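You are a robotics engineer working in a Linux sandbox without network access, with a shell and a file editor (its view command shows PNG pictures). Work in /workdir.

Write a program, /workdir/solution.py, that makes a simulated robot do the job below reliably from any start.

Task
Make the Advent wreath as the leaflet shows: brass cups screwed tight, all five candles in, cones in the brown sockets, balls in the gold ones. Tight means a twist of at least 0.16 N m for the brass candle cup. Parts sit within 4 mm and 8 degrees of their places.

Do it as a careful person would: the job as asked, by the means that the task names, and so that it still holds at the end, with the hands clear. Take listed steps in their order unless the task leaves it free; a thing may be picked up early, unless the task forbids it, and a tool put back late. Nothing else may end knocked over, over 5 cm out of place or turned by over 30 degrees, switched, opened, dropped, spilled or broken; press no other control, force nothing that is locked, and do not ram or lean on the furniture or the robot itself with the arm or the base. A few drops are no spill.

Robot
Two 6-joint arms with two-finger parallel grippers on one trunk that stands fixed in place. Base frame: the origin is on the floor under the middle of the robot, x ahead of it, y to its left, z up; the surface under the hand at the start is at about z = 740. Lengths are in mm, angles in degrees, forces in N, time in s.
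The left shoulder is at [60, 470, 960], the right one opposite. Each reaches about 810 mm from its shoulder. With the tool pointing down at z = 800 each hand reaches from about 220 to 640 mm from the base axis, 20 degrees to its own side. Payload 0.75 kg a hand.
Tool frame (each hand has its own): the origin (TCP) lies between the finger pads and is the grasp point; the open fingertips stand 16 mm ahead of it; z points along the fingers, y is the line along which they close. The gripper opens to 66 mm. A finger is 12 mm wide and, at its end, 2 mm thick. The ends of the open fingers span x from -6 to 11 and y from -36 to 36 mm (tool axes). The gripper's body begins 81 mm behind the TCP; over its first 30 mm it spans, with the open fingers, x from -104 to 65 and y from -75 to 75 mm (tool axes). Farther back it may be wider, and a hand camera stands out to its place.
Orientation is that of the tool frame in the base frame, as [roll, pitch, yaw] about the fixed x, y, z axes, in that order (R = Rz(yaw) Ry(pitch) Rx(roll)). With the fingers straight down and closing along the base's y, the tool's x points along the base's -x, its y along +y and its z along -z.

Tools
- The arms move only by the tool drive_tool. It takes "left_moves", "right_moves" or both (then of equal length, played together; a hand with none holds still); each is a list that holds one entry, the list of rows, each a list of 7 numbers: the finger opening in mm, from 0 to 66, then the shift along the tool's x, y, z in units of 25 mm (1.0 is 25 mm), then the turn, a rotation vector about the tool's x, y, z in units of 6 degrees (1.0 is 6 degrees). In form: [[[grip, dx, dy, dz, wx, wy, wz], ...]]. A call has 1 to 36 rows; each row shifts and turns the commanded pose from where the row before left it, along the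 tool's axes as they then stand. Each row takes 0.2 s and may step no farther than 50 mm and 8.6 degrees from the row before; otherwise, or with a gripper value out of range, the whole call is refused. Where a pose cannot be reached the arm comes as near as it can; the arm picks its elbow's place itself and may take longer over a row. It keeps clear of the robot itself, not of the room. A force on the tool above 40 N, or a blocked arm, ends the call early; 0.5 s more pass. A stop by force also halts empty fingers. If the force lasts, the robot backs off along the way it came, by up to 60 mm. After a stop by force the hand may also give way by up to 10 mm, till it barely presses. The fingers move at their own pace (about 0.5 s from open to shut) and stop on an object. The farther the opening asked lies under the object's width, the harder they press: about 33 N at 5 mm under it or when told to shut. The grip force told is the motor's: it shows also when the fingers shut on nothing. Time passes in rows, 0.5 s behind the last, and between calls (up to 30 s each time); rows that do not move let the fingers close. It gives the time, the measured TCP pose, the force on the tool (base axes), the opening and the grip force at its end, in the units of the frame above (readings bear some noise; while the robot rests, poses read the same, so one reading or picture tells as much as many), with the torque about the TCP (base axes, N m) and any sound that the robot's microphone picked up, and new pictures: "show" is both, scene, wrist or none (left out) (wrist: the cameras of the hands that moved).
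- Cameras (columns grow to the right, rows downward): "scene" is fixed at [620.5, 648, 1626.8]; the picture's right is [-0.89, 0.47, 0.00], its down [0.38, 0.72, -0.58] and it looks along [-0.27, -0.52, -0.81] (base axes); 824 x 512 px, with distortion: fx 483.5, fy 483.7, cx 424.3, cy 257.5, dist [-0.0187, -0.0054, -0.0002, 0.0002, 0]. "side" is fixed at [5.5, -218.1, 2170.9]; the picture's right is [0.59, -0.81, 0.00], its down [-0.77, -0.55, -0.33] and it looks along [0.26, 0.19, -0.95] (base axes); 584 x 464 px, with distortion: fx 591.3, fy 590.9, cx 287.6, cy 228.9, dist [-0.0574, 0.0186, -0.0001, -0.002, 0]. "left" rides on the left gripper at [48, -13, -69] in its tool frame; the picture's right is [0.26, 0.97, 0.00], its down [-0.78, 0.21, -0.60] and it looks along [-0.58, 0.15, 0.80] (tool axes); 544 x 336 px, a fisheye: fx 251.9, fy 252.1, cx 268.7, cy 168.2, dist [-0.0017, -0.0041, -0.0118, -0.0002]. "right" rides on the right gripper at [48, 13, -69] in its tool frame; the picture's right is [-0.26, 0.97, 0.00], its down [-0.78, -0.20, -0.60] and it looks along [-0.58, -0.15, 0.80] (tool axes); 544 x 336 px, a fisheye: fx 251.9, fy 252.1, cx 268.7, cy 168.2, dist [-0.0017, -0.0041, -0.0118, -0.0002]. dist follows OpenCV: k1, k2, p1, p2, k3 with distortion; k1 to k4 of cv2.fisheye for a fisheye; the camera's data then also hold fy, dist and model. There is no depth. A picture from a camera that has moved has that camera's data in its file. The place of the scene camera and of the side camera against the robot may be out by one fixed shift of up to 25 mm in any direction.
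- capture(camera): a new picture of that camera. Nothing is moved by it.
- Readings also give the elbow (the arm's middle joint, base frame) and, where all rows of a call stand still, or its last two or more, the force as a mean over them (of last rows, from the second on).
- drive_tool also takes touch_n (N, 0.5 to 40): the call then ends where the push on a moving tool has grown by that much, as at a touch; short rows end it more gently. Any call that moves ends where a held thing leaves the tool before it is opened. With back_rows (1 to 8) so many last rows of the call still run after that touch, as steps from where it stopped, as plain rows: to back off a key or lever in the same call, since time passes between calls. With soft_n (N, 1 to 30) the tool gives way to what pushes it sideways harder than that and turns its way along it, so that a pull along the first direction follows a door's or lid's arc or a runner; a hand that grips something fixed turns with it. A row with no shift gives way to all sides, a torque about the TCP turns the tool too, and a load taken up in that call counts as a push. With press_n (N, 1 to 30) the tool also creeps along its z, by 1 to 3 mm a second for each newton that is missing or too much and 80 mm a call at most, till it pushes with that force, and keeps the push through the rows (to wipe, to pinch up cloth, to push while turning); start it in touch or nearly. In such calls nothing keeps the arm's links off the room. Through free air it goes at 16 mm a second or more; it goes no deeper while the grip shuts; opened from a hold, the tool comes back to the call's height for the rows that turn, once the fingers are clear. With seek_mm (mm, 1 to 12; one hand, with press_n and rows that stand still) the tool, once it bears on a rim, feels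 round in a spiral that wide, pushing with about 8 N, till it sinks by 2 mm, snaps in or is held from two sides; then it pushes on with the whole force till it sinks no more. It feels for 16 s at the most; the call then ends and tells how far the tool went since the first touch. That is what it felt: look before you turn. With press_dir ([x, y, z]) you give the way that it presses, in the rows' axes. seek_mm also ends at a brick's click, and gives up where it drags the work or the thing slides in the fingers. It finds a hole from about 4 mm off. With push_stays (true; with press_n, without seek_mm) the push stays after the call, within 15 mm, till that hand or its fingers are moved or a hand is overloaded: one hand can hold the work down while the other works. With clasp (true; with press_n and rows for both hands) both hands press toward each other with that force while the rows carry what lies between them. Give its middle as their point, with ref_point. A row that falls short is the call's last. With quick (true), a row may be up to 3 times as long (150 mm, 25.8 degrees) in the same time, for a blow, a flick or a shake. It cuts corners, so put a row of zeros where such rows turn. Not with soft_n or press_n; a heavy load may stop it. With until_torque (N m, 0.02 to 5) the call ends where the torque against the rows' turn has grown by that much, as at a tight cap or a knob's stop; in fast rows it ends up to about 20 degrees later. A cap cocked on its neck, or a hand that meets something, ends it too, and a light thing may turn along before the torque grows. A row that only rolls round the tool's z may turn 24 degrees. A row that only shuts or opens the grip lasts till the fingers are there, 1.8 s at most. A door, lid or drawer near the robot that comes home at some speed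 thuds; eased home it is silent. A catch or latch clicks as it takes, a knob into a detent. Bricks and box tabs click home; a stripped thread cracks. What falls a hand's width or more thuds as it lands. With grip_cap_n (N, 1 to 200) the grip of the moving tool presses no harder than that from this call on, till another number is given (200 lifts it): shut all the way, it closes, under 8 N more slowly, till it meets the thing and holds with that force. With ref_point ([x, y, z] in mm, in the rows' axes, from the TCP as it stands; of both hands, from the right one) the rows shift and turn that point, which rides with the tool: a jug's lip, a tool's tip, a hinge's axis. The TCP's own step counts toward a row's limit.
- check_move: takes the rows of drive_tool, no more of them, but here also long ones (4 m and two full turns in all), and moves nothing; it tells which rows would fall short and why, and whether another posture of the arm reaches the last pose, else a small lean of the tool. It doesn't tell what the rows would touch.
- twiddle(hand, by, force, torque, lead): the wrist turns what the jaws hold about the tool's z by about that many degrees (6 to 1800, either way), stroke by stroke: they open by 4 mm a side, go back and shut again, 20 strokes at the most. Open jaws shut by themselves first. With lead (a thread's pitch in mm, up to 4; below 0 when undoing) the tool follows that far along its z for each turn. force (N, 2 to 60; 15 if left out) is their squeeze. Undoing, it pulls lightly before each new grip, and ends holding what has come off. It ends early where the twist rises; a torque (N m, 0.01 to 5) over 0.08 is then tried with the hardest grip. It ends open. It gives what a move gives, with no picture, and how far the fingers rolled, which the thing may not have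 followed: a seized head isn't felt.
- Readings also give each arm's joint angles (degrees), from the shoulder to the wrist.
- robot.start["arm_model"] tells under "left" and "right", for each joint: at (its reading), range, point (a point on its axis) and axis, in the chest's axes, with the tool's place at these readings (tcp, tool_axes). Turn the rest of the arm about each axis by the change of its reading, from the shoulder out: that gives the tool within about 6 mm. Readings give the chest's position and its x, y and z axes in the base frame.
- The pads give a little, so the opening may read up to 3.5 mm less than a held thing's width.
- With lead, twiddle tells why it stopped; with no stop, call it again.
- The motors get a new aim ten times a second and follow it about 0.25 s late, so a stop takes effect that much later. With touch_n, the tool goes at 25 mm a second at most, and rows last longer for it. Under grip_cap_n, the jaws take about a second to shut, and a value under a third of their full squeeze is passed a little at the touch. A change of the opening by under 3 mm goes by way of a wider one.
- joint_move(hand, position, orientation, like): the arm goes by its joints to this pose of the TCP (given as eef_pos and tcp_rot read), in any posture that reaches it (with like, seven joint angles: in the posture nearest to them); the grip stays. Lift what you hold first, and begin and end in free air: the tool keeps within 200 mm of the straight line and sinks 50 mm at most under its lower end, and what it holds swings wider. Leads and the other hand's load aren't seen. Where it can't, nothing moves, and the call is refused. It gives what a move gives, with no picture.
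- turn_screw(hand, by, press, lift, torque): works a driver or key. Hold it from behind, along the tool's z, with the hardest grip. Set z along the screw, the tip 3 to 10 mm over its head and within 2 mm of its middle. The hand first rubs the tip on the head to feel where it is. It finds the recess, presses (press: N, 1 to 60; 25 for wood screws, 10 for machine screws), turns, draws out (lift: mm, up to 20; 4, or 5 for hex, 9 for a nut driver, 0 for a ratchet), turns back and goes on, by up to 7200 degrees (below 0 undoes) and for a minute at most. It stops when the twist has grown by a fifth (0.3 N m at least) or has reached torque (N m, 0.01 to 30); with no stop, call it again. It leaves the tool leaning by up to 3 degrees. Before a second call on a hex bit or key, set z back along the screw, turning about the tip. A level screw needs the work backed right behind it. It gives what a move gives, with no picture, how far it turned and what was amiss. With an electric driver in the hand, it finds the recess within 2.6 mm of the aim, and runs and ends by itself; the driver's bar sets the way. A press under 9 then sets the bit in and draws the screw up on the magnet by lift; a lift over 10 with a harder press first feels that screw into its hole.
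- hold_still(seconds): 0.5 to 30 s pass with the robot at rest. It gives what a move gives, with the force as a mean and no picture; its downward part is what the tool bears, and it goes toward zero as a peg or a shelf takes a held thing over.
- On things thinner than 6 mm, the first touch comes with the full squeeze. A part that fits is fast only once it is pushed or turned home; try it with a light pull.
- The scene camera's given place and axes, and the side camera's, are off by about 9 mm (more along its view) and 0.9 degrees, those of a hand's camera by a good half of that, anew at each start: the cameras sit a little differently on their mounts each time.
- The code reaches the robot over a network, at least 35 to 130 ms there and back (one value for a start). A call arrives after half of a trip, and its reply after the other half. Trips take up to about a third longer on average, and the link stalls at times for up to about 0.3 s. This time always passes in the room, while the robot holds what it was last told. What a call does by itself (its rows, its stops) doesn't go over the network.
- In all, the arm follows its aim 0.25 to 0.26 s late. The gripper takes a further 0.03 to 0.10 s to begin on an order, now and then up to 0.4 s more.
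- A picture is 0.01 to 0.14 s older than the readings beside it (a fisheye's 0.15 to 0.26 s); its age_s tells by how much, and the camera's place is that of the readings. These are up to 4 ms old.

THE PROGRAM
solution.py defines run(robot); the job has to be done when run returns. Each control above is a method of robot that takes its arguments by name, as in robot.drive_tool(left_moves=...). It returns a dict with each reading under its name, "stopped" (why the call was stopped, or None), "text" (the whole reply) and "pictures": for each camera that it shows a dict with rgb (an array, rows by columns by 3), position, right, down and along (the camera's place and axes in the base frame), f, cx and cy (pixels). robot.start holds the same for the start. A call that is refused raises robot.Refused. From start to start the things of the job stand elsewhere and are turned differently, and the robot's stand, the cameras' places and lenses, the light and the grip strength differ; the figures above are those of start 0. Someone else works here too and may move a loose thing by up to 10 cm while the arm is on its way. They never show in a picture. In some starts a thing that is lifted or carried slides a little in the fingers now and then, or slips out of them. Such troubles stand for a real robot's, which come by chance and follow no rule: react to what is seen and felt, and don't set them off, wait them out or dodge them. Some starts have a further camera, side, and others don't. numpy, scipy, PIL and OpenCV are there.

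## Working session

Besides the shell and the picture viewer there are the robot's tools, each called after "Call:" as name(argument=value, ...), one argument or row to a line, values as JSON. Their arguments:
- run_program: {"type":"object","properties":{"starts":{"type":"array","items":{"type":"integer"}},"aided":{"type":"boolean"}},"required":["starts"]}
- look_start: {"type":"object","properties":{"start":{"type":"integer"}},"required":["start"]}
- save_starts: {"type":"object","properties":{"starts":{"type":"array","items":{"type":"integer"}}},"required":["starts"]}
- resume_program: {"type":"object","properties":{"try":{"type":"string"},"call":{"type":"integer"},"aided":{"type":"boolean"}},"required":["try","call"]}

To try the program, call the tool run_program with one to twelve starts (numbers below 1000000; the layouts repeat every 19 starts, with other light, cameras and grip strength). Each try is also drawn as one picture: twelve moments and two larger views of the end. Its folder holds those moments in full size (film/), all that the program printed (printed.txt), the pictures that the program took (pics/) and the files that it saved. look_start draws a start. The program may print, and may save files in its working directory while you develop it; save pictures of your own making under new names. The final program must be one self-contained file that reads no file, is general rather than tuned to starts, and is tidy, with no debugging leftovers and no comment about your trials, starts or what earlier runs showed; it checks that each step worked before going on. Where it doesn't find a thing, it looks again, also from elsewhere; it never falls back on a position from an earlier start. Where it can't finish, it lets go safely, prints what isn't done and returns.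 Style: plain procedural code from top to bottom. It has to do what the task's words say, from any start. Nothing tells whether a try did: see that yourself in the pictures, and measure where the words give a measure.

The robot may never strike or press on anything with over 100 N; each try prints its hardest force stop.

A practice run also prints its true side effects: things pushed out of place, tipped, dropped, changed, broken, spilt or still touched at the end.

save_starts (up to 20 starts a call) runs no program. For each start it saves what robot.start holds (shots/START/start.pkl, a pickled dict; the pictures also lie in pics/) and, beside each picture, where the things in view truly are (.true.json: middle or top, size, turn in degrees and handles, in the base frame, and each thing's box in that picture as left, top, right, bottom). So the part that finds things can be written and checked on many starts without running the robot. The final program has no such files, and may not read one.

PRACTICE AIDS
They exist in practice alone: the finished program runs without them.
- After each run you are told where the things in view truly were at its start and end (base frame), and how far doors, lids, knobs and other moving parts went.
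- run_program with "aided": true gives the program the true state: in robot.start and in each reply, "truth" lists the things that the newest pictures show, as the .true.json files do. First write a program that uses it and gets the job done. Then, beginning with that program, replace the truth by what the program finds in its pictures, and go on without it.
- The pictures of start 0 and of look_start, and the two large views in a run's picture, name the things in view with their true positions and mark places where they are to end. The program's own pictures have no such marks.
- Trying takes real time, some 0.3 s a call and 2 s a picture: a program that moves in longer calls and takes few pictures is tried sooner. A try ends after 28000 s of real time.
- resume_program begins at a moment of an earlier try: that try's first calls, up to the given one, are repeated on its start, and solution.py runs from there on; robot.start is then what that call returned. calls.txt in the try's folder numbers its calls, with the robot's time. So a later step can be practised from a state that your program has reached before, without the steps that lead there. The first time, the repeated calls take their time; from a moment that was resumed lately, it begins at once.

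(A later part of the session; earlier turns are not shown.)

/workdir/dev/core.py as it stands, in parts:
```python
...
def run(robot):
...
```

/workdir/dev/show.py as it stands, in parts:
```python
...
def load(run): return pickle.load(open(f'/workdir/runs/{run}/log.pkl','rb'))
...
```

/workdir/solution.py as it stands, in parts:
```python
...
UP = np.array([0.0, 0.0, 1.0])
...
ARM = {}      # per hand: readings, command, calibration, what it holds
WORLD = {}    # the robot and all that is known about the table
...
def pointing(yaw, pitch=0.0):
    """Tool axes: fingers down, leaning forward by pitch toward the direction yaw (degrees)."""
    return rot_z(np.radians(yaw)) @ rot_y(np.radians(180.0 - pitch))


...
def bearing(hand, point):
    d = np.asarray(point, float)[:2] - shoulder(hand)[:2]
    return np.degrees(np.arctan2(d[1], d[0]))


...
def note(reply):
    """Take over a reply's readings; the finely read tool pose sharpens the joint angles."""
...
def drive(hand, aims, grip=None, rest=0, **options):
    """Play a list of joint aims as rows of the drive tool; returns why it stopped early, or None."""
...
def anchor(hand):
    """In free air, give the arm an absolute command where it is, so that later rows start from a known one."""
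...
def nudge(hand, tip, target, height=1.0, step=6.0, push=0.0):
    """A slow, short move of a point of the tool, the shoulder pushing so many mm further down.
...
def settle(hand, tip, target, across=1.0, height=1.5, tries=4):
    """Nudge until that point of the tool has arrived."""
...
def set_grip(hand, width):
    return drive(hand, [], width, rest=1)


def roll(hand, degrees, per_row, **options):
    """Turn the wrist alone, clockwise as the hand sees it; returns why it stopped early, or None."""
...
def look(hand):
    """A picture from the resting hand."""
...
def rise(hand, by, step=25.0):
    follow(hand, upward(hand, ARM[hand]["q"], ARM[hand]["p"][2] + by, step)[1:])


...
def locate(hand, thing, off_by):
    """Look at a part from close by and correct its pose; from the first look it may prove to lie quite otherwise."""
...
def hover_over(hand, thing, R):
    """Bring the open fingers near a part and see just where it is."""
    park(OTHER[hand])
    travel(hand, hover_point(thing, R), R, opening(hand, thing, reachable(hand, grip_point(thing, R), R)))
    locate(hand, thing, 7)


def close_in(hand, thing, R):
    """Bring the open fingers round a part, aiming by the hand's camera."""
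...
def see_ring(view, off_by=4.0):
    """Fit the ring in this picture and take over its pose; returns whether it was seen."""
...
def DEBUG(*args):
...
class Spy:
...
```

```bash
cd /workdir/runs; awk '{n=substr($1,2)+0; if(n>=208 && n<=262) print}' 029_start325/replies.txt | sed -E "s/drive_tool right //; s/'right_moves': //; s/stopped in row ([0-9]+).*/STOP\1/" | cut -c1-170; echo; awk '{n=substr($1,2)+0; if(n>=342 && n<=356) print}' 029_start325/replies.txt | sed -E "s/drive_tool right //; s/'right_moves': //; s/stopped in row ([0-9]+).*/STOP\1/" | cut -c1-170
```

```text
c208 t314.1 {2} pos[345.1, 9.5, 803.1] F[2.6, 3.1, 0.8] T[0.0, 0.0, 0.03] g50.0/0.1  
c210 t315.2 {1} pos[344.1, 9.4, 802.7] F[2.9, 4.9, -0.8] T[-0.08, 0.0, 0.0] g40.1/0.0  
c211 t317.6 {8} pos[344.9, 9.7, 802.1] F[2.4, 3.7, -0.3] T[-0.03, -0.05, -0.03] g40.1/0.1  
c212 t318.5 {1} pos[344.0, 9.4, 802.2] F[1.9, 1.3, -0.1] T[0.14, 0.08, -0.1] g27.3/20.8  
c213 t327.4 {26, 'until_torque': 0.12} pos[343.2, 8.3, 801.8] F[-3.2, -4.9, -0.1] T[0.11, 0.07, 0.04] g27.6/20.1  
c214 t328.4 {1} pos[343.5, 8.8, 801.9] F[1.2, 0.0, -1.2] T[-0.1, 0.01, 0.07] g40.3/0.1  
c215 t331.7 {14} pos[344.2, 9.5, 805.4] F[-4.2, -5.6, 0.0] T[0.06, -0.03, -0.03] g40.3/0.1  
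c216 t332.6 {1} pos[344.5, 9.7, 806.0] F[-1.9, -3.5, 0.7] T[-0.07, -0.11, -0.07] g27.5/20.0  
c217 t341.6 {26, 'until_torque': 0.12} pos[342.8, 10.6, 805.5] F[-1.3, -3.4, 0.2] T[0.07, -0.03, 0.09] g27.4/19.8  
c218 t342.5 {1} pos[342.9, 10.3, 805.5] F[-1.0, -2.2, 0.5] T[0.11, -0.02, 0.05] g40.2/0.1  
c219 t345.9 {14} pos[343.6, 10.0, 804.0] F[2.1, 3.0, -0.4] T[-0.07, 0.05, -0.03] g40.2/0.1  
c220 t346.8 {1} pos[344.0, 9.8, 803.8] F[2.7, 4.4, 3.1] T[-0.18, -0.05, -0.01] g27.2/19.8  
c221 t357.0 {34, 'until_torque': 0.12} pos[343.1, 10.4, 803.2] F[3.2, 5.5, 0.3] T[-0.02, 0.08, 0.08] g27.4/19.7  
c222 t358.2 {1} pos[343.2, 10.2, 803.2] F[2.2, 4.0, -0.3] T[0.09, 0.02, 0.03] g40.4/0.1  
c223 t361.6 {14} pos[342.8, 9.7, 804.2] F[0.5, 1.3, -0.2] T[-0.07, 0.04, -0.03] g40.4/0.0  
c224 t362.6 {1} pos[343.6, 10.0, 803.7] F[4.3, 5.9, 1.8] T[-0.12, -0.03, -0.06] g27.8/20.2  
c225 t370.1 {34, 'until_torque': 0.12} pos[343.0, 9.7, 803.8] F[-1.5, -1.7, -0.4] T[0.01, -0.09, -0.25] g27.5/20.0 STOP20
c226 t370.8 {1} pos[342.8, 9.6, 803.8] F[-3.1, -5.7, -3.1] T[0.06, 0.01, -0.16] g27.3/20.2  
c227 t371.6 {1} pos[343.5, 10.2, 803.8] F[-0.7, -2.0, -3.2] T[-0.06, 0.11, 0.24] g27.3/20.3  
c228 t372.3 {1} pos[343.8, 10.8, 803.7] F[-1.3, -3.2, -4.5] T[0.04, -0.03, 0.32] g27.4/19.3  
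c229 t373.1 {1} pos[343.8, 10.8, 803.7] F[-2.0, -4.1, -4.2] T[-0.06, 0.03, 0.27] g27.4/20.2  
c230 t373.8 {1} pos[344.1, 11.2, 803.8] F[1.0, 1.3, -3.0] T[-0.09, 0.06, 0.3] g27.4/19.8  
c231 t374.6 {1} pos[344.2, 11.3, 803.7] F[-0.2, -1.2, -4.4] T[-0.05, 0.01, 0.25] g27.6/19.9  
c232 t375.4 {1} pos[344.1, 11.3, 803.8] F[0.7, 0.4, -3.1] T[-0.09, -0.03, 0.27] g27.9/20.6  
c233 t376.3 {1} pos[344.0, 11.4, 804.2] F[-2.8, -6.6, -3.4] T[0.11, -0.03, 0.17] g27.9/20.0  
c234 t377.1 {1} pos[343.7, 11.5, 804.9] F[-1.2, -0.4, -1.4] T[-0.01, 0.02, 0.14] g26.2/19.9  
c235 t378.0 {1} pos[343.7, 11.6, 805.1] F[-0.8, -0.5, -1.2] T[-0.01, -0.04, 0.06] g40.1/0.1  
c236 t380.3 {9} pos[344.7, 12.9, 805.8] F[-1.7, -3.6, -0.7] T[0.02, -0.08, -0.01] g40.1/0.1  
c237 t381.3 {1} pos[345.1, 12.7, 805.8] F[0.9, 1.8, -0.2] T[-0.06, -0.02, -0.02] g27.5/19.8  
c238 t382.2 {34, 'until_torque': 0.12} pos[344.4, 12.4, 806.0] F[-0.6, -0.2, 0.1] T[0.03, -0.06, -0.09] g28.2/20.3 STOP2
c239 t382.9 {1} pos[344.8, 12.8, 806.2] F[-3.8, -6.5, -2.9] T[0.03, 0.14, 0.03] g28.0/20.9  
c240 t383.8 {1} pos[346.1, 14.1, 805.6] F[2.9, 3.9, -1.9] T[-0.02, -0.03, 0.25] g28.0/19.9  
c241 t384.5 {1} pos[345.9, 14.2, 805.6] F[-0.3, 0.9, -1.9] T[0.0, -0.12, 0.21] g28.2/20.1  
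c242 t385.4 {1} pos[345.2, 13.9, 806.0] F[-3.1, -3.8, -4.1] T[0.09, 0.08, 0.17] g28.2/19.5  
c243 t386.1 {1} pos[345.3, 14.1, 806.0] F[1.2, 2.7, -1.8] T[-0.05, -0.05, 0.19] g28.2/20.3  
c244 t386.8 {1} pos[345.4, 14.4, 806.0] F[2.5, 2.9, -1.8] T[-0.05, 0.07, 0.16] g28.2/19.8  
c245 t387.6 {1} pos[344.3, 13.9, 806.9] F[-4.5, -6.7, -3.3] T[0.02, -0.04, 0.12] g28.1/20.2  
c246 t388.3 {1} pos[344.1, 14.1, 806.9] F[-1.3, -2.7, -2.3] T[-0.07, 0.03, 0.13] g28.2/20.3  
c247 t389.3 {1} pos[344.5, 14.3, 807.7] F[-2.0, -4.5, -3.0] T[-0.03, 0.06, 0.07] g27.6/20.1  
c248 t390.2 {1} pos[344.8, 15.1, 808.4] F[-2.2, -4.3, 0.2] T[0.03, -0.05, -0.03] g39.4/0.2  
c249 t390.9 {1} pos[345.2, 15.3, 808.5] F[0.0, -0.5, -0.5] T[-0.03, 0.05, -0.02] g39.4/0.0  
c250 t391.9 {1} pos[346.0, 14.9, 808.6] F[-1.1, -0.6, 0.2] T[-0.1, -0.01, -0.01] g27.5/20.0  
c251 t392.8 {34, 'until_torque': 0.12} pos[345.7, 14.9, 808.6] F[-0.4, 1.3, 0.0] T[0.0, -0.01, -0.04] g28.2/19.8 STOP2
c252 t393.6 {1} pos[346.8, 15.6, 809.6] F[-3.7, -7.2, -3.8] T[0.07, 0.08, 0.02] g27.6/20.4  
c253 t394.3 {1} pos[347.7, 16.4, 809.8] F[-1.9, -2.1, -3.8] T[-0.06, -0.01, 0.3] g27.7/20.2  
c254 t395.1 {1} pos[347.6, 16.5, 809.8] F[-1.1, -3.3, -4.5] T[-0.07, 0.03, 0.24] g28.0/20.3  
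c255 t395.8 {1} pos[347.4, 16.7, 809.8] F[-2.8, -5.3, -3.9] T[-0.05, 0.02, 0.18] g28.3/20.0  
c256 t396.5 {1} pos[347.1, 17.1, 809.8] F[0.1, -0.7, -3.6] T[-0.09, 0.05, 0.19] g28.4/19.8  
c257 t397.3 {1} pos[346.9, 17.2, 809.8] F[-0.8, -1.6, -2.7] T[-0.11, 0.02, 0.18] g28.4/20.1  
c258 t398.0 {1} pos[347.0, 17.4, 809.8] F[0.1, -0.1, -1.8] T[-0.06, 0.03, 0.2] g28.4/20.0  
c259 t398.8 {1} pos[347.0, 17.7, 809.8] F[0.8, 1.0, -1.6] T[-0.05, -0.02, 0.14] g28.3/19.7  
c260 t399.5 {1} pos[347.1, 17.8, 809.9] F[0.7, -0.1, -1.0] T[-0.05, 0.04, 0.13] g27.9/19.8  
c261 t400.4 {1} pos[347.2, 17.9, 810.1] F[-1.3, -2.4, -1.8] T[-0.02, -0.06, 0.05] g39.6/0.1  
c262 t401.2 {1} pos[347.5, 18.0, 810.8] F[-0.5, -1.9, -1.0] T[0.0, 0.0, 0.0] g39.6/0.0  

c342 t508.9 {2} pos[351.1, 21.0, 804.4] F[-0.6, -2.1, 0.4] T[-0.04, 0.04, 0.02] g50.1/0.0  
c344 t509.7 {1} pos[350.3, 21.9, 801.0] F[-4.9, -6.6, 1.1] T[-0.05, -0.02, 0.0] g50.1/0.1  
c345 t510.6 {1} pos[350.6, 21.8, 800.6] F[-4.5, -7.4, 0.9] T[0.02, 0.04, -0.01] g39.9/0.0  
c346 t512.8 {8} pos[349.6, 20.4, 794.8] F[0.3, -0.1, -1.0] T[0.04, -0.07, -0.03] g39.9/0.1  
c347 t513.7 {1} pos[349.1, 20.4, 794.9] F[-2.5, -5.3, 0.4] T[0.1, -0.07, 0.03] g27.4/19.6  
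c348 t514.6 {26, 'until_torque': 0.12} pos[349.2, 20.7, 794.9] F[1.4, 2.6, -0.1] T[-0.08, -0.04, -0.36] g27.6/19.6 STOP2
c349 t515.4 {1} pos[349.2, 20.7, 794.9] F[-1.7, -2.0, -2.7] T[0.06, 0.0, -0.31] g27.5/19.9  
c350 t516.1 {1} pos[349.4, 21.6, 794.7] F[2.4, 4.9, -2.1] T[-0.13, 0.08, 0.14] g27.3/19.8  
c351 t516.9 {1} pos[349.4, 21.8, 794.7] F[2.1, 2.1, -3.0] T[-0.09, -0.03, 0.28] g27.3/19.6  
c352 t517.6 {1} pos[349.4, 22.0, 794.8] F[-3.5, -6.0, -3.6] T[-0.05, -0.07, 0.37] g27.3/20.0  
c353 t518.4 {1} pos[349.9, 22.5, 795.4] F[2.2, 2.1, -4.4] T[-0.08, 0.01, 0.34] g27.4/20.0  
c354 t519.3 {2} pos[350.0, 22.6, 795.5] F[2.7, 3.1, -5.7] T[0.01, 0.03, -0.07] g27.3/20.2  
c355 t520.2 {1} pos[350.6, 23.7, 799.2] F[0.0, -0.2, -2.3] T[0.02, -0.09, -0.03] g49.9/0.1  
c356 t521.4 {3} pos[351.9, 26.3, 848.6] F[1.3, 0.9, -3.0] T[0.03, -0.07, 0.01] g49.9/0.1  
```

```bash
cd /workdir/dev; cat > sc.py <<'EOF'
import re,glob,sys
import numpy as np
for f in sorted(sum([glob.glob('../runs/%s_start*/debug.txt'%a) for a in sys.argv[1:]],[])):
    L=open(f).read().split('\n'); run=f.split('/')[2]
    sq=[float(l.split()[-1]) for l in L if ' gripped ' in l]
    cups=[];cur=[]
    for l in L:
        m=re.search(r'stroke ([\d.]+) \[(.*?)\]',l)
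        if m: z=float(m.group(2).split()[2]); 
        m=re.search(r'twists \[(.*?)\]',l)
        if m: cur.append('%.0f:%.2f'%(z,np.mean(np.array(m.group(1).split(),float)[-3:])))
        if (re.search(r' tight \d',l) or 'TROUBLE' in l) and cur: cups.append(','.join(cur)+('!' if 'TROUBLE' in l else '')); cur=[]
    print(run[:3],run[9:],'%.0f'%np.median(sq or [0]),' | '.join(cups)[:150])
EOF
python3 sc.py 024 025 026 028 029
```

```text
024 141 33 
024 142 22 
024 143 30 
024 144 21 
024 145 30 
024 146 21 
024 147 33 
024 148 33 
025 149 33 
025 150 26 
025 151 20 
025 152 27 
025 160 33 31:0.24 | 34:0.23 | 36:0.24 | 29:0.24
025 161 21 34:0.06,34:0.26 | 31:0.24 | 31:0.12,33:0.25 | 31:0.02,32:0.31
025 162 33 34:0.24 | 36:0.25 | 30:0.24 | 35:0.25
025 163 33 31:0.25 | 32:0.23 | 35:0.24 | 36:0.26
025 164 31 29:0.24 | 34:0.25 | 30:0.24
025 165 33 29:0.25 | 34:0.23 | 31:0.25 | 30:0.21
026 171 33 33:0.24 | 30:0.29 | 31:0.18,35:0.24 | 34:0.24
026 173 33 30:0.20 | 34:0.24 | 32:0.24 | 31:0.19
026 174 33 30:0.24 | 34:0.23 | 36:0.24 | 35:0.22
026 176 28 31:0.26 | 35:0.25 | 31:0.24 | 34:0.25
026 178 33 34:0.24 | 30:0.22 | 31:0.24 | 30:0.24
026 180 22 35:0.05,36:0.03,37:-0.00,38:0.23 | 31:0.24 | 37:0.15,40:0.25 | 35:0.24
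026 183 28 38:0.25 | 31:0.25 | 29:0.24 | 29:0.24
026 184 23 37:0.16,39:0.23 | 33:0.24 | 31:0.24 | 31:0.02,34:0.24
026 186 23 31:0.24 | 31:0.24 | 32:0.25
026 187 33 26:0.25 | 30:0.24 | 34:0.24 | 35:0.28
026 189 28 35:0.23 | 35:0.24 | 36:0.25 | 32:0.23
026 202 27 30:0.24 | 34:0.32 | 37:0.25 | 31:0.25
028 215 33 35:0.24 | 37:0.27 | 37:0.24 | 34:0.25
028 300 33 28:0.26 | 30:0.23 | 35:0.24 | 35:0.24
028 301 31 28:0.24 | 36:0.25 | 35:0.26 | 39:0.23
028 302 28 34:0.26 | 30:0.24 | 33:0.24 | 28:0.24
028 304 22 35:0.24 | 29:0.25
028 306 32 29:0.24 | 34:0.25 | 28:0.25 | 31:0.24
028 307 27 30:0.24 | 34:0.17,34:0.27 | 35:0.23 | 37:0.24
028 308 23 30:0.25 | 37:0.26 | 34:0.24 | 30:0.23
028 309 28 31:0.27 | 32:0.24 | 33:0.26 | 34:0.23
028 310 33 32:0.25 | 36:0.25
028 316 31 37:0.23 | 30:0.24 | 34:0.24 | 35:0.27
028 317 33 32:0.24 | 33:0.23 | 30:0.24 | 33:0.28
029 304 22 36:0.23 | 30:0.24 | 30:0.12,32:0.26 | 31:0.24
029 310 33 36:0.23 | 35:0.24
029 320 33 28:0.24 | 35:0.25 | 37:0.23 | 31:0.23
029 321 32 34:0.24 | 37:0.26 | 29:0.23 | 35:0.25
029 322 22 30:0.11,33:0.26 | 35:0.23 | 32:0.23 | 30:0.27
029 323 30 33:0.24 | 27:0.24 | 30:0.07,32:0.24 | 34:0.26
029 324 22 36:0.25 | 28:0.15,32:0.25 | 32:0.05,34:0.23 | 32:0.21,35:0.07,37:0.30
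029 325 20 35:0.11,38:0.03,40:0.08,43:0.04,46:-0.03! | 27:0.23 | 34:0.20,35:0.05,36:-0.04! | 36:0.05,37:-0.05! | 31:0.03,32:0.13! | 36:0.09,36:-0.01! | 36:0.07,3
029 326 33 31:0.24 | 34:0.28 | 33:0.25 | 33:0.24
029 327 33 29:0.26 | 33:0.27 | 31:0.24 | 34:0.25
029 328 32 34:0.23 | 35:0.23 | 31:0.24 | 31:0.24
029 329 33 36:0.25 | 31:0.26 | 30:0.27 | 38:0.24
```

```bash
cd /workdir/dev; cat > sc2.py <<'EOF'
import re,glob,sys
import numpy as np
idle=[]
for f in sorted(sum([glob.glob('../runs/%s_start*/debug.txt'%a) for a in sys.argv[2:]],[])):
    L=open(f).read().split('\n'); run=f.split('/')[2]
    sq=np.median([float(l.split()[-1]) for l in L if ' gripped ' in l] or [0])
    out=[]; own=[]
    for l in L:
        m=re.search(r'stroke ([\d.]+) \[(.*?)\] \[(.*?)\] \S+ (\S+)',l)
        if m:
            z=float(m.group(2).split()[2]); T=float(m.group(3).split()[5])
            if m.group(4)=='None': own.append(T)
        m=re.search(r'twists \[(.*?)\] (\S+)',l)
        if m: out.append('z%.0f i%.0f(%s)'%(z,100*float(m.group(2)),' '.join('%.0f'%(100*x) for x in np.array(m.group(1).split(),float))))
        if re.search(r' tight \d',l): out.append('OK\n     ')
    if own: idle.append((np.mean(own),np.std(own)))
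    if 0<sq<float(sys.argv[1]) and out: print(run[:3],run[9:],'%.0f'%sq,'idle %.3f'%np.mean(own),' '.join(out)[:700].rstrip())
print(np.round(np.percentile(idle,[0,10,50,90,100],axis=0),3).T)
EOF
python3 sc2.py 23.5 019 020 021 022 023 025 026 028 029
```

```text
019 3 23 idle 0.095 z28 i7(29 27 22) OK
      z33 i12(15 13 19 16 20 24 24 28) OK
      z36 i9(15 18 19 25 25) OK
      z34 i8(13 18 17 24 25 20 30) OK
019 7 22 idle 0.115 z35 i12(4 0 2 6 11 12 16 17) z37 i12(12 17 20 25 18 16 3 15) z39 i12(17 14 25 19 27) OK
      z36 i11(8 11 19 21 18 19 -8 24) z40 i11(16 18 27 21 22) OK
      z38 i12(19 15 20 18 20 26 21 20) OK
      z31 i8(19 19 25 20 27) OK
023 136 21 idle 0.082 z30 i12(15 12 13 19 19 18 16 12) z33 i12(19 23 26 15 19 15 12 10) z34 i12(13 21 19 17 -5 0 -4 6) z37 i12(-2 -8 -4 -4 -8 -6 -3 -4) z33 i7(18 24 20 18 26 28) OK
      z31 i8(18 27 23 28) OK
      z32 i10(27 21 19 14 14 11 9 8) z33 i10(23 14 10 2 19 -3 1 17) z34 i10(1 -4 -2 0 -2 -2 -7 -2) z35 i10(30 24 15) OK
      z32 i9(16 19 18 16 16 4 7 21) z35 i9(16 26 30) OK
023 139 22 idle 0.096 z33 i9(13 17 20 19 27 29) OK
      z31 i10(16 21 24 22 25) OK
      z26 i10(9 15 16 23 16 18 11 17) z29 i10(26 28 30) OK
      z29 i9(13 22 22 31) OK
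025 161 21 idle 0.088 z34 i12(10 23 17 16 20 13 -3 9) z34 i12(12 13 24 28 27) OK
      z31 i7(18 23 28 21) OK
      z31 i11(5 -4 1 6 8 12 12 11) z33 i11(15 17 29 28) OK
      z31 i7(22 17 13 10 13 3 3 0) z32 i7(30 32 30) OK
026 180 22 idle 0.096 z35 i11(14 18 19 18 15 -5 11 8) z36 i11(17 13 7 7 4 4 -2 7) z37 i11(13 13 12 10 2 7 2 -10) z38 i11(5 -12 23 26 21) OK
      z31 i10(22 18 23 25 20 28) OK
      z37 i8(11 17 22 26 18 18 0 26) z40 i8(20 20 26 30) OK
      z35 i10(16 18 22 23 26) OK
026 184 23 idle 0.085 z37 i8(18 21 17 19 24 17 22 10) z39 i8(14 28 28) OK
      z33 i7(13 26 23 22) OK
      z31 i7(18 13 22 22 27) OK
      z31 i10(21 17 15 13 15 5 2 -2) z34 i10(13 12 14 7 22 22 28) OK
026 186 23 idle 0.100 z31 i12(9 16 22 23 20 23 28) OK
      z31 i7(21 19 21 26 25) OK
      z32 i11(13 22 18 22 27 26) OK
028 304 22 idle 0.090 z35 i8(17 20 22 24 25) OK
      z29 i8(20 22 24 30) OK
028 308 23 idle 0.091 z30 i10(21 14 9 12 23 29 23) OK
      z37 i11(13 13 16 25 13 25 24 29) OK
      z34 i8(10 12 17 20 26 22 25) OK
      z30 i7(15 20 26 24) OK
029 304 22 idle 0.094 z36 i10(14 21 24 25) OK
      z30 i10(4 12 23 23 26) OK
      z30 i10(8 13 14 19 19 13 1 21) z32 i10(11 24 25 28) OK
      z31 i7(14 20 25 26) OK
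029 322 22 idle 0.084 z30 i7(13 21 20 24 19 17 -3 20) z33 i7(20 29 29) OK
      z35 i7(16 26 28) OK
      z32 i10(15 21 18 24 28) OK
      z30 i7(15 25 28 29) OK
029 324 22 idle 0.080 z36 i7(12 17 20 19 22 26 28) OK
      z28 i11(8 14 13 15 18 19 13 14) z32 i11(8 25 28 23) OK
      z32 i8(15 12 19 12 4 6 -3 12) z34 i8(15 22 23 22 25) OK
      z32 i7(11 21 18 24 21 24 21 17) z35 i7(19 23 24 17 14 -7 21 6) z37 i7(46 33 12) OK
029 325 20 idle 0.085 z35 i8(16 24 19 22 17 19 9 6) z38 i8(17 13 9 11 8 4 5 -1) z40 i8(22 16 10 11 10 12 6 5) z43 i8(22 23 19 13 6 6 5 2) z46 i8(-13 -3 -6 -4 -4 -2 -2 -5) z27 i10(4 18 27 24) OK
      z34 i12(13 17 12 16 12 23 23 13) z35 i12(11 14 9 9 -8 13 2 -1) z36 i12(-3 -4 -6 -3 -6 -6 -2 -5) z36 i10(13 11 15 17 13 1 14 1) z37 i10(1 -5 -1 -2 -3 -7 -5 -2) z31 i10(24 20 12 9 8 6 7 -5) z32 i10(-12 -6 -7 2 15 1 14 23) z36 i10(8 23 18 18 11 11 10 5) z36 i10(19 4 -14 1 -7 -3 -1 0) z36 i10(10 12 9 7 -1 10 7 5) z37 i10(26 3 -16 0 -9 -3 0 -4) z33 i10(22 18 19 18 12 15 -2 6) z33 i10(8 7 5 14 10 10 3 6) z34 i10(-12 -12 -11 -4 0 -17 -4 -4)
[[0.067 0.072 0.09  0.102 0.115]
 [0.01  0.016 0.022 0.028 0.035]]
```

```bash
cd /workdir/dev; ./lg2 029_start310 100 700 "INJECT|TROUB| pick |locate|otherwise|part cup|gripped|set down|ring turn|seated. cup .* True" 170
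```

```text
c103 part cup [216.96 -409.45 739.69] [0. 0. 1.] 0.82 0.89
c103 part cup [586.62 -244.04 739.71] [0. 0. 1.] 0.72 0.82
c103 part cup [204.87 -274.89 739.58] [0. 0. 1.] 0.72 0.76
c103 part cup [395.48 -281.1 739.71] [0. 0. 1.] 0.61 0.65
c103 pick right cup [586.62 -244.04 739.71] [0. 0. 1.] None 0
c106 #33 right locate cup [n96 s0.91 p[586.4 -244. 739.4]] [586.62 -244.04 739.71] [-0. -0. 1.]
c109 #34 right locate cup [n142 s0.95 p[586.1 -244.2 738.3]] [586.4 -243.98 739.42] [-0.01 -0. 1. ]
c112 gripped 27.80 32.50
c115 INJECTED cup [580.0, -240.1, 863.4]
c116 TROUBLE a part slipped out of the right hand
c164 part cup [583.15 -245.86 739.64] [0. 0. 1.] 0.77 0.88
c164 part cup [396.03 -281.25 739.77] [0. 0. 1.] 0.74 0.85
c164 part cup [217.14 -410.01 739.85] [0. 0. 1.] 0.73 0.78
c164 part cup [205.26 -274.57 739.85] [0. 0. 1.] 0.57 0.53
c164 pick right cup [583.15 -245.86 739.64] [0. 0. 1.] None 0
c167 #50 right locate cup [n106 s0.98 p[582.4 -246. 739. ]] [583.15 -245.86 739.64] [-0. -0. 1.]
c170 #51 right locate cup [n139 s0.93 p[582.3 -245.8 738.5]] [582.35 -246.05 739.03] [-0.01 -0. 1. ]
c175 gripped 27.50 33.20
c202 #57 right locate cup [n97 s0.85 p[443.1 -100. 764.7]] [443.2 -99.56 762. ] [0. 0. 1.]
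c206 #58 right locate cup [n143 s0.93 p[442.6 -100.1 765.5]] [443.09 -100. 764.73] [-0.02 -0.02 1. ]
c233 pick right cup [396.03 -281.25 739.77] [0. 0. 1.] None 0
c237 #60 right locate cup [n101 s0.94 p[395.1 -281.6 739.7]] [396.03 -281.25 739.77] [-0. -0. 1.]
c240 #61 right locate cup [n145 s0.96 p[394.5 -281.3 740.1]] [395.08 -281.57 739.68] [-0.01 -0. 1. ]
c242 gripped 27.50 33.00
c267 #67 right locate cup [n70 s0.65 p[272.4 -100.1 763.7]] [271.47 -100.06 762. ] [0.02 0. 1. ]
c270 #68 right locate cup [n135 s0.88 p[271.2 -100.3 766. ]] [272.44 -100.06 763.67] [-0.01 -0.02 1. ]
c297 pick right cup [205.26 -274.57 739.85] [0. 0. 1.] None 24
c301 #70 right locate cup [n117 s0.93 p[205.4 -275. 741.2]] [205.26 -274.57 739.85] [0. -0. 1.]
c304 #71 right locate cup [n138 s0.80 p[205.3 -274.8 740.7]] [205.43 -275.01 741.17] [0. 0. 1.]
c306 gripped 27.70 32.90
c309 INJECTED cup [268.0, 93.7, 865.7]
c310 TROUBLE a part slipped out of the right hand
c358 seated? cup 8 True [n87 s0.60 p[270.5 -99.4 761.7]] 0.48 [-0.83 -1.15 -0.34] 1.43
c358 seated? cup 11 True [n88 s0.69 p[445. -97.7 762.7]] 0.78 [0.49 0.6 0.71] 1.38
c358 part cup [216.79 -409.9 739.64] [0. 0. 1.] 0.83 0.87
c358 part cup [272.82 95.84 791.96] [0.01 -0. -1. ] 0.61 0.50
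c358 pick left cup [272.82 95.84 791.96] [0.01 -0. -1. ] None 140
c361 #87 left locate cup [n33 s0.33 p[273.3 97.5 792.3]] [272.82 95.84 791.96] [0. -0. -1.]
c361 otherwise [n54 s0.51 p[273.1 94.5 761.3]] [0. 0. 1.] [n31 s0.34 p[271. 125.3 739.7] sp[0.2 1. 1.4]] [-0. 0. 1.] [n38 s0.31 p[275. 83.2 780.7] sp[0.2 0.6 1.2]] [-0.2 
c361 TROUBLE a cup is not where it was thought to be
c409 seated? cup 8 True [n77 s0.57 p[270.8 -98.8 761.9]] 0.48 [-0.54 -0.97 -0.08] 2.43
c409 seated? cup 11 True [n90 s0.70 p[445.1 -97.8 762.4]] 0.79 [0.35 0.6 0.41] 2.10
c409 part cup [217.26 -409.92 739.45] [0. 0. 1.] 0.77 0.85
c409 part cup [274.73 93.67 760.23] [0. 0. 1.] 0.77 0.65
c409 pick left cup [274.73 93.67 760.23] [0. 0. 1.] None 0
c412 #102 left locate cup [n44 s0.40 p[274.2 93.3 760.3]] [274.73 93.67 760.23] [-0. 0. 1.]
c412 otherwise [n32 s0.29 p[273.7 94.8 759. ]] [-0. 0. 1.] [n44 s0.32 p[260.8 94.8 784.5] sp[0.3 0.4 1.1]] [0.96 0. -0.28] [n53 s0.52 p[272.6 95.6 791.9] sp[0.5 0.4 1.2]]
c412 TROUBLE a cup is not where it was thought to be
c460 seated? cup 8 True [n103 s0.74 p[272.8 -98.2 763. ]] 0.74 [0.5 0.04 0.98] 1.65
c460 seated? cup 11 True [n92 s0.74 p[444.9 -97.8 762.8]] 0.84 [0.02 0.09 0.84] 1.72
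c460 part cup [217.36 -410.03 739.79] [0. 0. 1.] 0.76 0.82
c460 part cup [274.05 95.21 760.35] [0. 0. 1.] 0.57 0.26
c460 pick left cup [274.05 95.21 760.35] [0. 0. 1.] None 0
c463 #117 left locate cup [n30 s0.27 p[273.7 95.1 760.6]] [274.05 95.21 760.35] [0. 0. 1.]
c463 otherwise [n30 s0.28 p[273.8 95.1 759.3]] [-0. 0. 1.] [n47 s0.34 p[259.5 93.7 782. ] sp[0.4 0.4 1.1]] [0.96 0.12 -0.25] [n47 s0.46 p[271.8 96. 795.6] sp[0.7 0.5 1.1]
c463 TROUBLE a cup is not where it was thought to be
c511 seated? cup 8 True [n92 s0.64 p[270.5 -100.1 762. ]] 0.50 [-1.12 -1.6 0.02] 1.32
c511 seated? cup 11 True [n97 s0.76 p[445.6 -98.1 762.1]] 0.87 [0.91 0.37 0.05] 1.98
c511 part cup [217.03 -409.85 739.76] [0. 0. 1.] 0.83 0.87
c511 part cup [272.62 95.84 792.2 ] [0.01 -0. -1. ] 0.62 0.30
c511 pick left cup [272.62 95.84 792.2 ] [0.01 -0. -1. ] None 140
c514 #132 left locate cup [n38 s0.38 p[272.7 96.9 794.1]] [272.62 95.84 792.2 ] [0.01 -0. -1. ]
c514 otherwise [n54 s0.50 p[273.7 94.6 763.3]] [0. 0. 1.] [n27 s0.30 p[271.2 124.4 740.7] sp[0.3 1. 1.4]] [-0. -0. 1.] [n44 s0.35 p[274.8 83. 781.7] sp[0.2 0.6 1.1]] [-0.
c514 TROUBLE a cup is not where it was thought to be
c562 seated? cup 8 True [n74 s0.55 p[271.1 -99.7 761.7]] 0.47 [-0.39 -1.45 -0.33] 1.45
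c562 seated? cup 11 True [n93 s0.73 p[444.7 -98.2 763. ]] 0.81 [-0.17 0.18 1. ] 1.83
c562 part cup [217.09 -410.05 739.54] [0. 0. 1.] 0.78 0.85
c562 part cup [273.38 99.96 785.72] [-0.13 -0.69 -0.71] 0.32 0.24
c562 pick left cup [273.38 99.96 785.72] [-0.13 -0.69 -0.71] None 140
c565 #147 left locate cup [n90 s0.92 p[274.8 99.5 779.9]] [273.38 99.96 785.72] [-0.16 -0.69 -0.7 ]
c569 #148 left locate cup [n56 s0.43 p[275.2 98.5 778.3]] [274.79 99.5 779.9 ] [-0.22 -0.67 -0.71]
c569 TROUBLE a cup is not where it was thought to be
c617 seated? cup 8 True [n98 s0.71 p[272.9 -98.5 762. ]] 0.71 [0.32 -0.5 0. ] 2.88
c617 seated? cup 11 True [n83 s0.67 p[444.4 -98.2 763. ]] 0.76 [-0.41 0.21 1.03] 1.30
c617 part cup [217.02 -410.31 739.82] [0. 0. 1.] 0.77 0.84
c617 part cup [271.73 100.71 787.32] [0. -0.71 -0.7 ] 0.33 0.25
c617 pick right pillar [367.5 -411.9 739.16] [0. 0. 1.] None 0
c620 #163 right locate pillar [n241 s0.91 p[367.1 -411.7 737.9]] [367.5 -411.9 739.16] [0.01 -0. 1. ]
c623 #164 right locate pillar [n313 s0.81 p[367.3 -411.5 737.9]] [367.13 -411.67 737.92] [0. -0. 1.]
c625 gripped 49.40 32.90
c628 INJECTED pillar [424.8, -213.3, 917.0]
c629 TROUBLE a part slipped out of the right hand
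c677 seated? cup 8 True [n79 s0.55 p[270.8 -99.2 761.2]] 0.42 [-0.75 -0.86 -0.81] 1.59
c677 seated? cup 11 True [n105 s0.82 p[445.5 -97.8 762.6]] 0.93 [0.67 0.69 0.55] 1.77
c677 part cup [217.12 -410.01 739.72] [0. 0. 1.] 0.83 0.86
c677 part cup [274.42 100.29 782.14] [-0.19 -0.95 -0.25] 0.33 0.24
c677 pick right pillar [418.55 -308.06 738.98] [0. 0. 1.] None 0
c680 #180 right locate pillar [n232 s0.89 p[418.6 -308.3 737.4]] [418.55 -308.06 738.98] [0. -0. 1.]
c683 #181 right locate pillar [n330 s0.85 p[418.5 -308.1 738. ]] [418.58 -308.27 737.4 ] [0. -0. 1.]
c685 gripped 48.90 33.30
```

```bash
cd /workdir/dev; python3 dv.py 029_start310 2 1.5 87r 102r 147 148; cat xlib.py | head -60; cat x4.py
```

```text
NAMES={'brass':'cup','white':'pillar','pine':'cone','gold':'ball','red':'candle'}
def survey():
    views=[]; seen={}; more=[]
    def go(h,p,R): follow(h,between(h,ARM[h]['q'],joints_for(h,p,R)))
    def rest(h): go(h,[250,SIDE[h]*400,1030],pointing(-SIDE[h]*20))
    rest('left')
    for h in ('right','left'):
        s=SIDE[h]
        views+=calibrate(h)
        follow(h,upward(h,ARM[h]['q'],1000)[1:])
        for x,y,yaw,pitch in ((290,190,-20,-10),(450,270,0,0),(460,450,0,0),(290,460,0,-15),(270,380,-60,-15)):
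            go(h,[x,s*y,1000],pointing(s*yaw,pitch))
            more.append(look(h))
            if y==190: add_sighting(more[-1],False)
        rest(h)
    for v in views+more: place_camera(v)
    for v in more: DEBUG('survey',v)
    find_leaflet(views[::2]); list_parts(more)
    T=[{'kind':NAMES[t['name'].split()[0]],'p':np.array(t['centre'][:2]+[746. if 'red' in t['name'] else 740.]),'place':None} for t in WORLD['robot'].start['truth'] if t['name'].split()[0] in NAMES]
    T+=[t for t in WORLD['things'] if t['kind']=='cup' and all(np.linalg.norm(t['p']-u['p'])>30 for u in T)]
    WORLD['things']=T; WORLD['rack']=[t['p'].copy() for t in T if t['kind']=='candle']
    DEBUG('end',more[-1])
def near_truth(p,r=45):
    return [(t['name'][:9],t['centre'],t['yaw'],t['tilt'],t['foot_top_z']) for t in WORLD['robot'].truth if np.linalg.norm((np.array(t['centre'])-p)[:2])<r or 'ring' in t['name']]
def foot(h): return ARM[h]['p']+ARM[h]['R']@ARM[h]['held']['p']
def tw(h,**k):
    r=note(WORLD['robot'].twiddle(hand=h,**k)); ARM[h]['command']=ARM[h]['q'].copy(); ARM[h]['grip']=ARM[h]['width']
    DEBUG('twiddle',k,ARM[h]['p'],np.degrees(ARM[h]['q']),ARM[h]['width'],r['stopped'],{a:b for a,b in r.items() if not a.startswith(('left','right','chest','truth','text','pictures'))})
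    return r
def sounds(): return [l for l in WORLD['robot'].last['text'].split('\n') if 'sound' in l or 'heard' in l or 'click' in l]
def down(h,target,z0,z1,fmax,step=3):
    tip=ARM[h]['held']['p']
    for z in np.arange(z0,z1,-step):
        nudge(h,tip,target+z*UP); DEBUG('down',z,foot(h)-target,ARM[h]['wrench'],ARM[h]['width'],sounds())
        if ARM[h]['wrench'][2]>fmax: break
def enter(h,target,mouth):
    tip=ARM[h]['held']['p']
    for k in range(4):
        nudge(h,tip,target+(mouth-5)*UP,step=3); DEBUG('enter',k,foot(h)-target-mouth*UP,ARM[h]['wrench'])
        if foot(h)[2]-target[2]<mouth-2.7: return True
        nudge(h,tip,target+(mouth+3)*UP); settle(h,tip,target+(mouth+3)*UP)
def roll(h,deg,per=20,**k):
    a=ARM[h]; n=int(abs(deg)/per)+1
    rows=[[a['grip'],0,0,0,0,0,deg/n/6]]*n
    r=note(WORLD['robot'].drive_tool(**{h+'_moves':[rows]},**k))
    if r['stopped']: a['command']=a['q'].copy()
    else: a['command']=a['command']+np.radians([0,0,0,0,0,deg])
    return r['stopped']
def put(h,kind,target,seat,place):
    ARM[h]['held']=None; drive(h,[ARM[h]['q']],GRIP_WIDTH[kind]+16,rest=2)
    p,R=here(h); move(h,p+hover_height(kind)*UP,R,step=15)
    t={'kind':kind,'p':target+seat*UP,'place':place}; WORLD['things'].append(t); WORLD['filled'][place]=kind
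    v=look(h); f=fit([v],part_edges(kind,above=30 if kind!='cup' else -1),t['p'],np.eye(3),doubt(3,3)); DEBUG('placed',v,f,target,np.degrees(to_vector(f['R'])),near_truth(target,25))
    return t
def best(h,kind,pitch):
    ts=[t for t in WORLD['things'] if t['kind']==kind and t['place'] is None]
    return max(ts,key=lambda t:(best_yaw(h,t['p']+GRIP_HEIGHT[kind]*UP,pitch,opening(kind),t,hover_height(kind)) or (-99,0))[0])
def run(robot):
  robot=Spy(robot); begin(robot); h='right'; arm=ARM[h]
  c=joints_for(h,[400,-100,930],pointing(45,15)); p,R=forward(h,c)
  note(robot.joint_move(hand=h,position=p.tolist(),orientation=Rotation.from_matrix(R).as_euler('xyz',degrees=True).tolist())); arm['command']=c
  note(robot.hold_still(seconds=20))
  L=[]
  def log(tag): L.append((tag,arm['command'].copy(),arm['q'].copy(),robot.t))
  log('start'); c0=c.copy(); rng=np.random.default_rng(0)
  for tag,rest in (('r0',0),('r1',1),('r4',4)):
    for k in range(30):
      drive(h,[c0+np.radians(np.r_[0,0,0,rng.uniform(-1,1,2),0])],rest=rest); log(tag)
      if k%3==0: drive(h,[],rest=3); log('still')
  for k in range(24):
      drive(h,[c0+np.radians([0,0.4*(k%12),0,0,0,0])],rest=1); log('sh')
  for k in range(24):
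      drive(h,[c0+np.radians([0.15*(6-abs(k%12-6)),0,0.3*(6-abs(k%12-6)),0,0,0])],rest=1); log('we')
  _pickle.dump(L,open('L.pkl','wb'))
```

View /workdir/v/m1.png

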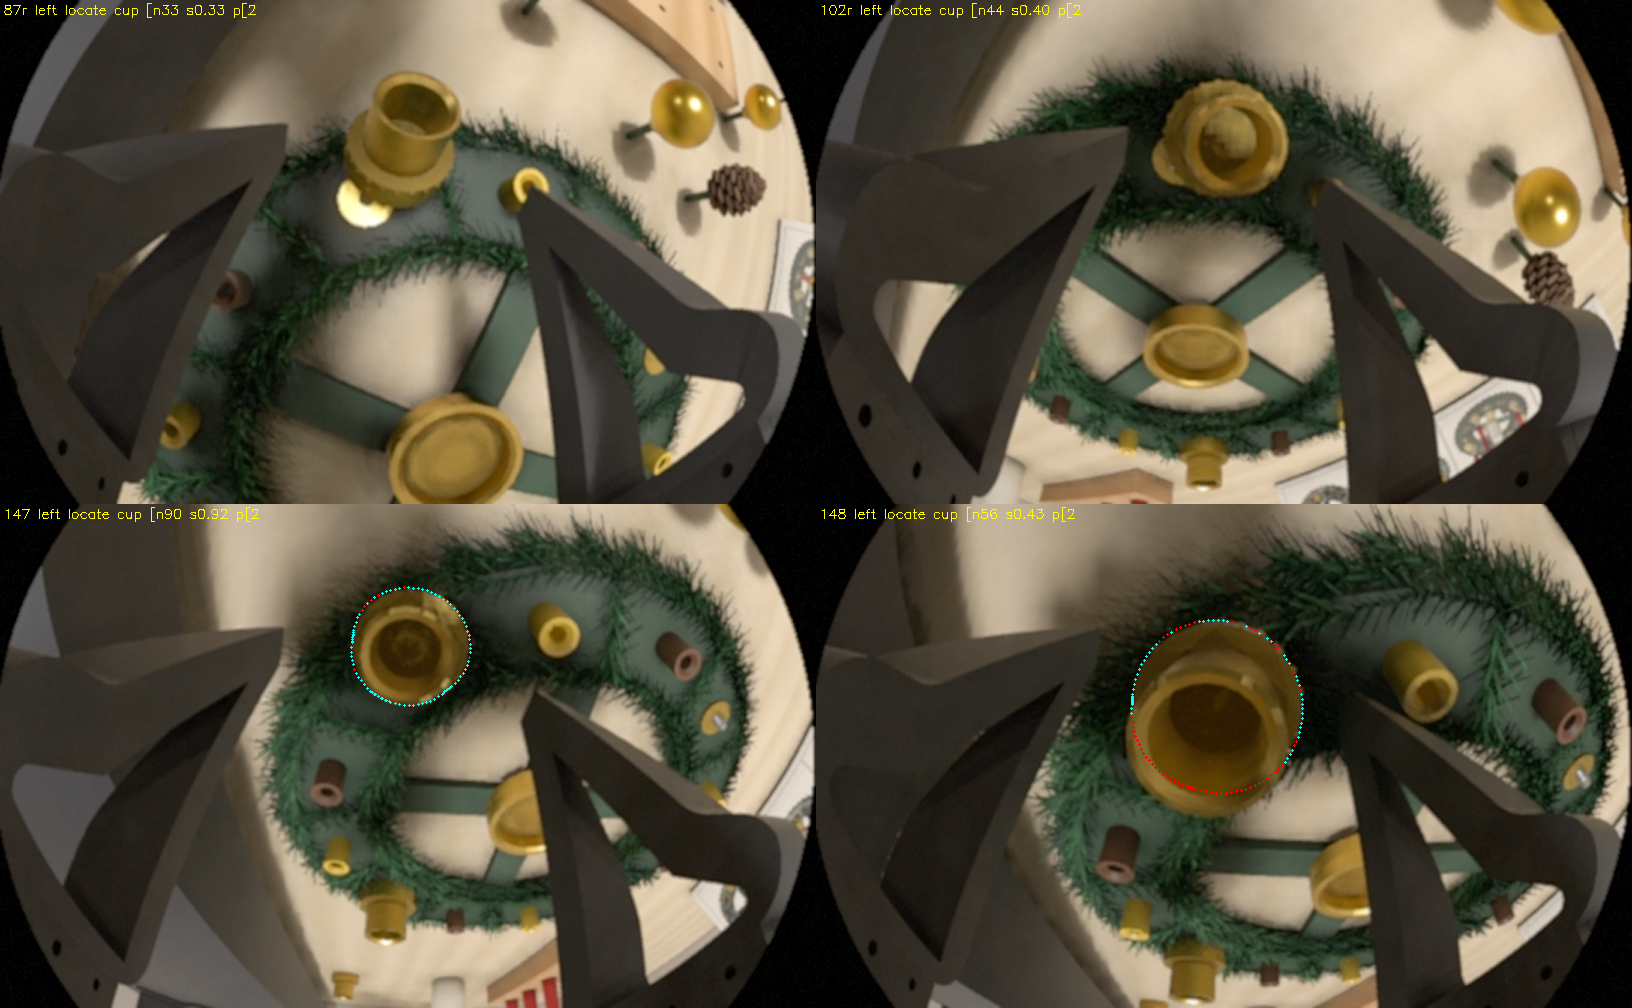

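```bash
cd /workdir/dev; sed -n '224,229p' ../runs/029_start325/calls.txt | cut -c1-150
cat > x5.py <<'EOF'
def run(robot):
  robot=Spy(robot); h='right'
  v=_pickle.load(open('/workdir/runs/029_start325/dbg/059.pkl','rb')); ARM.update(v['ARM']); WORLD.update(v['WORLD']); WORLD['robot']=robot
  note(robot.start); arm=ARM[h]; arm['command']=arm['q'].copy(); arm['adrift']=True
  cup=[t for t in WORLD['things'] if t['kind']=='cup' and t['place'] is not None][0]
  set_grip(h,50); rise(h,45); anchor(h)
  for dx,z,base in ((3.5,32,0),(0,32,0),(6,32,0),(3.5,20,1),(-2.5,32,0),(3.5,38,0),(3.5,32,0),(0,38,0),(3.5,20,1),(2,30,0)):
    R=pointing(bearing(h,cup['p']))
    see_ring(look(h),8); hover_over(h,cup,R); close_in(h,cup,R); r0=WORLD['ring']
    set_grip(h,52 if base else 42)
    settle(h,np.array([dx,0,10.]),cup['p']+(z-10)*UP,across=0.8,height=1.0)
    locate(h,cup,2.5); rel=arm['R'].T@(cup['p']+20*UP-arm['p'])
    drive(h,[arm['q']],0,rest=3)
    nudge(h,np.zeros(3),arm['p']-2.5*UP); T=[];W=[];F=[]
    for k in range(10):
        roll(h,2.5,3); T.append(arm['wrench'][5]-0.09); W.append(arm['width']); F.append(arm['wrench'][2])
        if np.mean(T[-2:])>0.3: break
    drive(h,[arm['q']],rest=1); set_grip(h,52)
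    try: locate(h,cup,5); rel2=arm['R'].T@(cup['p']+20*UP-arm['p'])
    except Trouble: rel2=None
    DEBUG('EXP',dx,z,base,'rel',rel,rel2,'\n   T',np.array(T),'\n   W',np.array(W),'\n   F',np.array(F))
    rise(h,45)
EOF
cat > build_x.py <<'EOF'
import sys,glob,os
os.chdir('/workdir/dev')
src=''.join(open(f).read() for f in sorted(glob.glob('p[1-9]_*.py')))
open('/workdir/solution.py','w').write(src+'\n'+open(sys.argv[1]).read())
EOF
python3 build_x.py x5.py
```

```text
224 361.6 s drive_tool
225 362.6 s drive_tool
226 370.1 s drive_tool
227 370.8 s drive_tool
228 371.6 s drive_tool
229 372.3 s drive_tool
```

Call:
resume_program(
  try="029_start325",
  call=226,
  aided=true,
)

```text
start 325: the program ran to its end; ended at 627 s after 327 calls; force stops 0; side effects: none; picture: runs/030_start325/film.png
truly, at the start (base frame, mm): fir wreath ring middle [426.0, -64.0, 759.0], turned -91.0 degrees; red candle middle [503.0, -277.0, 821.0], turned -85.0 degrees; pine cone pick middle [404.0, 160.0, 775.0], turned -141.0 degrees; gold ball pick middle [427.0, 407.0, 774.0], turned -91.0 degrees; red candle middle [508.0, -333.0, 821.0], turned -85.0 degrees; pine cone pick middle [536.0, 272.0, 775.0], turned -176.0 degrees; gold ball pick middle [571.0, 153.0, 773.0], turned 131.0 degrees; red candle middle [513.0, -389.0, 821.0], turned -85.0 degrees; pine cone pick middle [593.0, 298.0, 775.0], turned 10.0 degrees; gold ball pick middle [304.0, 212.0, 773.0], turned -105.0 degrees; red candle middle [518.0, -445.0, 821.0], turned -85.0 degrees; pine cone pick middle [506.0, 349.0, 775.0], turned 179.0 degrees; gold ball pick middle [491.0, 162.0, 774.0], turned -74.0 degrees; white pillar candle middle [667.0, -452.0, 790.0], turned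 -30.0 degrees; brass candle cup middle [342.0, -311.0, 758.0], turned -165.0 degrees; brass candle cup middle [356.0, -524.0, 758.0], turned 45.0 degrees
truly, at the end (base frame, mm): fir wreath ring middle [416.0, -70.0, 759.0], turned -90.0 degrees; red candle middle [503.0, -277.0, 821.0], turned -85.0 degrees; pine cone pick middle [404.0, 160.0, 775.0], turned -141.0 degrees; gold ball pick middle [427.0, 407.0, 774.0], turned -91.0 degrees; red candle middle [508.0, -333.0, 821.0], turned -85.0 degrees; pine cone pick middle [536.0, 272.0, 775.0], turned -176.0 degrees; gold ball pick middle [571.0, 153.0, 773.0], turned 131.0 degrees; red candle middle [513.0, -389.0, 821.0], turned -85.0 degrees; pine cone pick middle [593.0, 298.0, 775.0], turned 10.0 degrees; gold ball pick middle [304.0, 212.0, 773.0], turned -105.0 degrees; red candle middle [518.0, -445.0, 821.0], turned -85.0 degrees; pine cone pick middle [506.0, 349.0, 775.0], turned 179.0 degrees; gold ball pick middle [491.0, 162.0, 774.0], turned -74.0 degrees; white pillar candle middle [667.0, -452.0, 790.0], turned -30.0 degrees; brass candle cup middle [340.0, -262.0, 758.0], turned -180.0 degrees; brass candle cup middle [343.0, -671.0, 758.0], turned 120.0 degrees
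```

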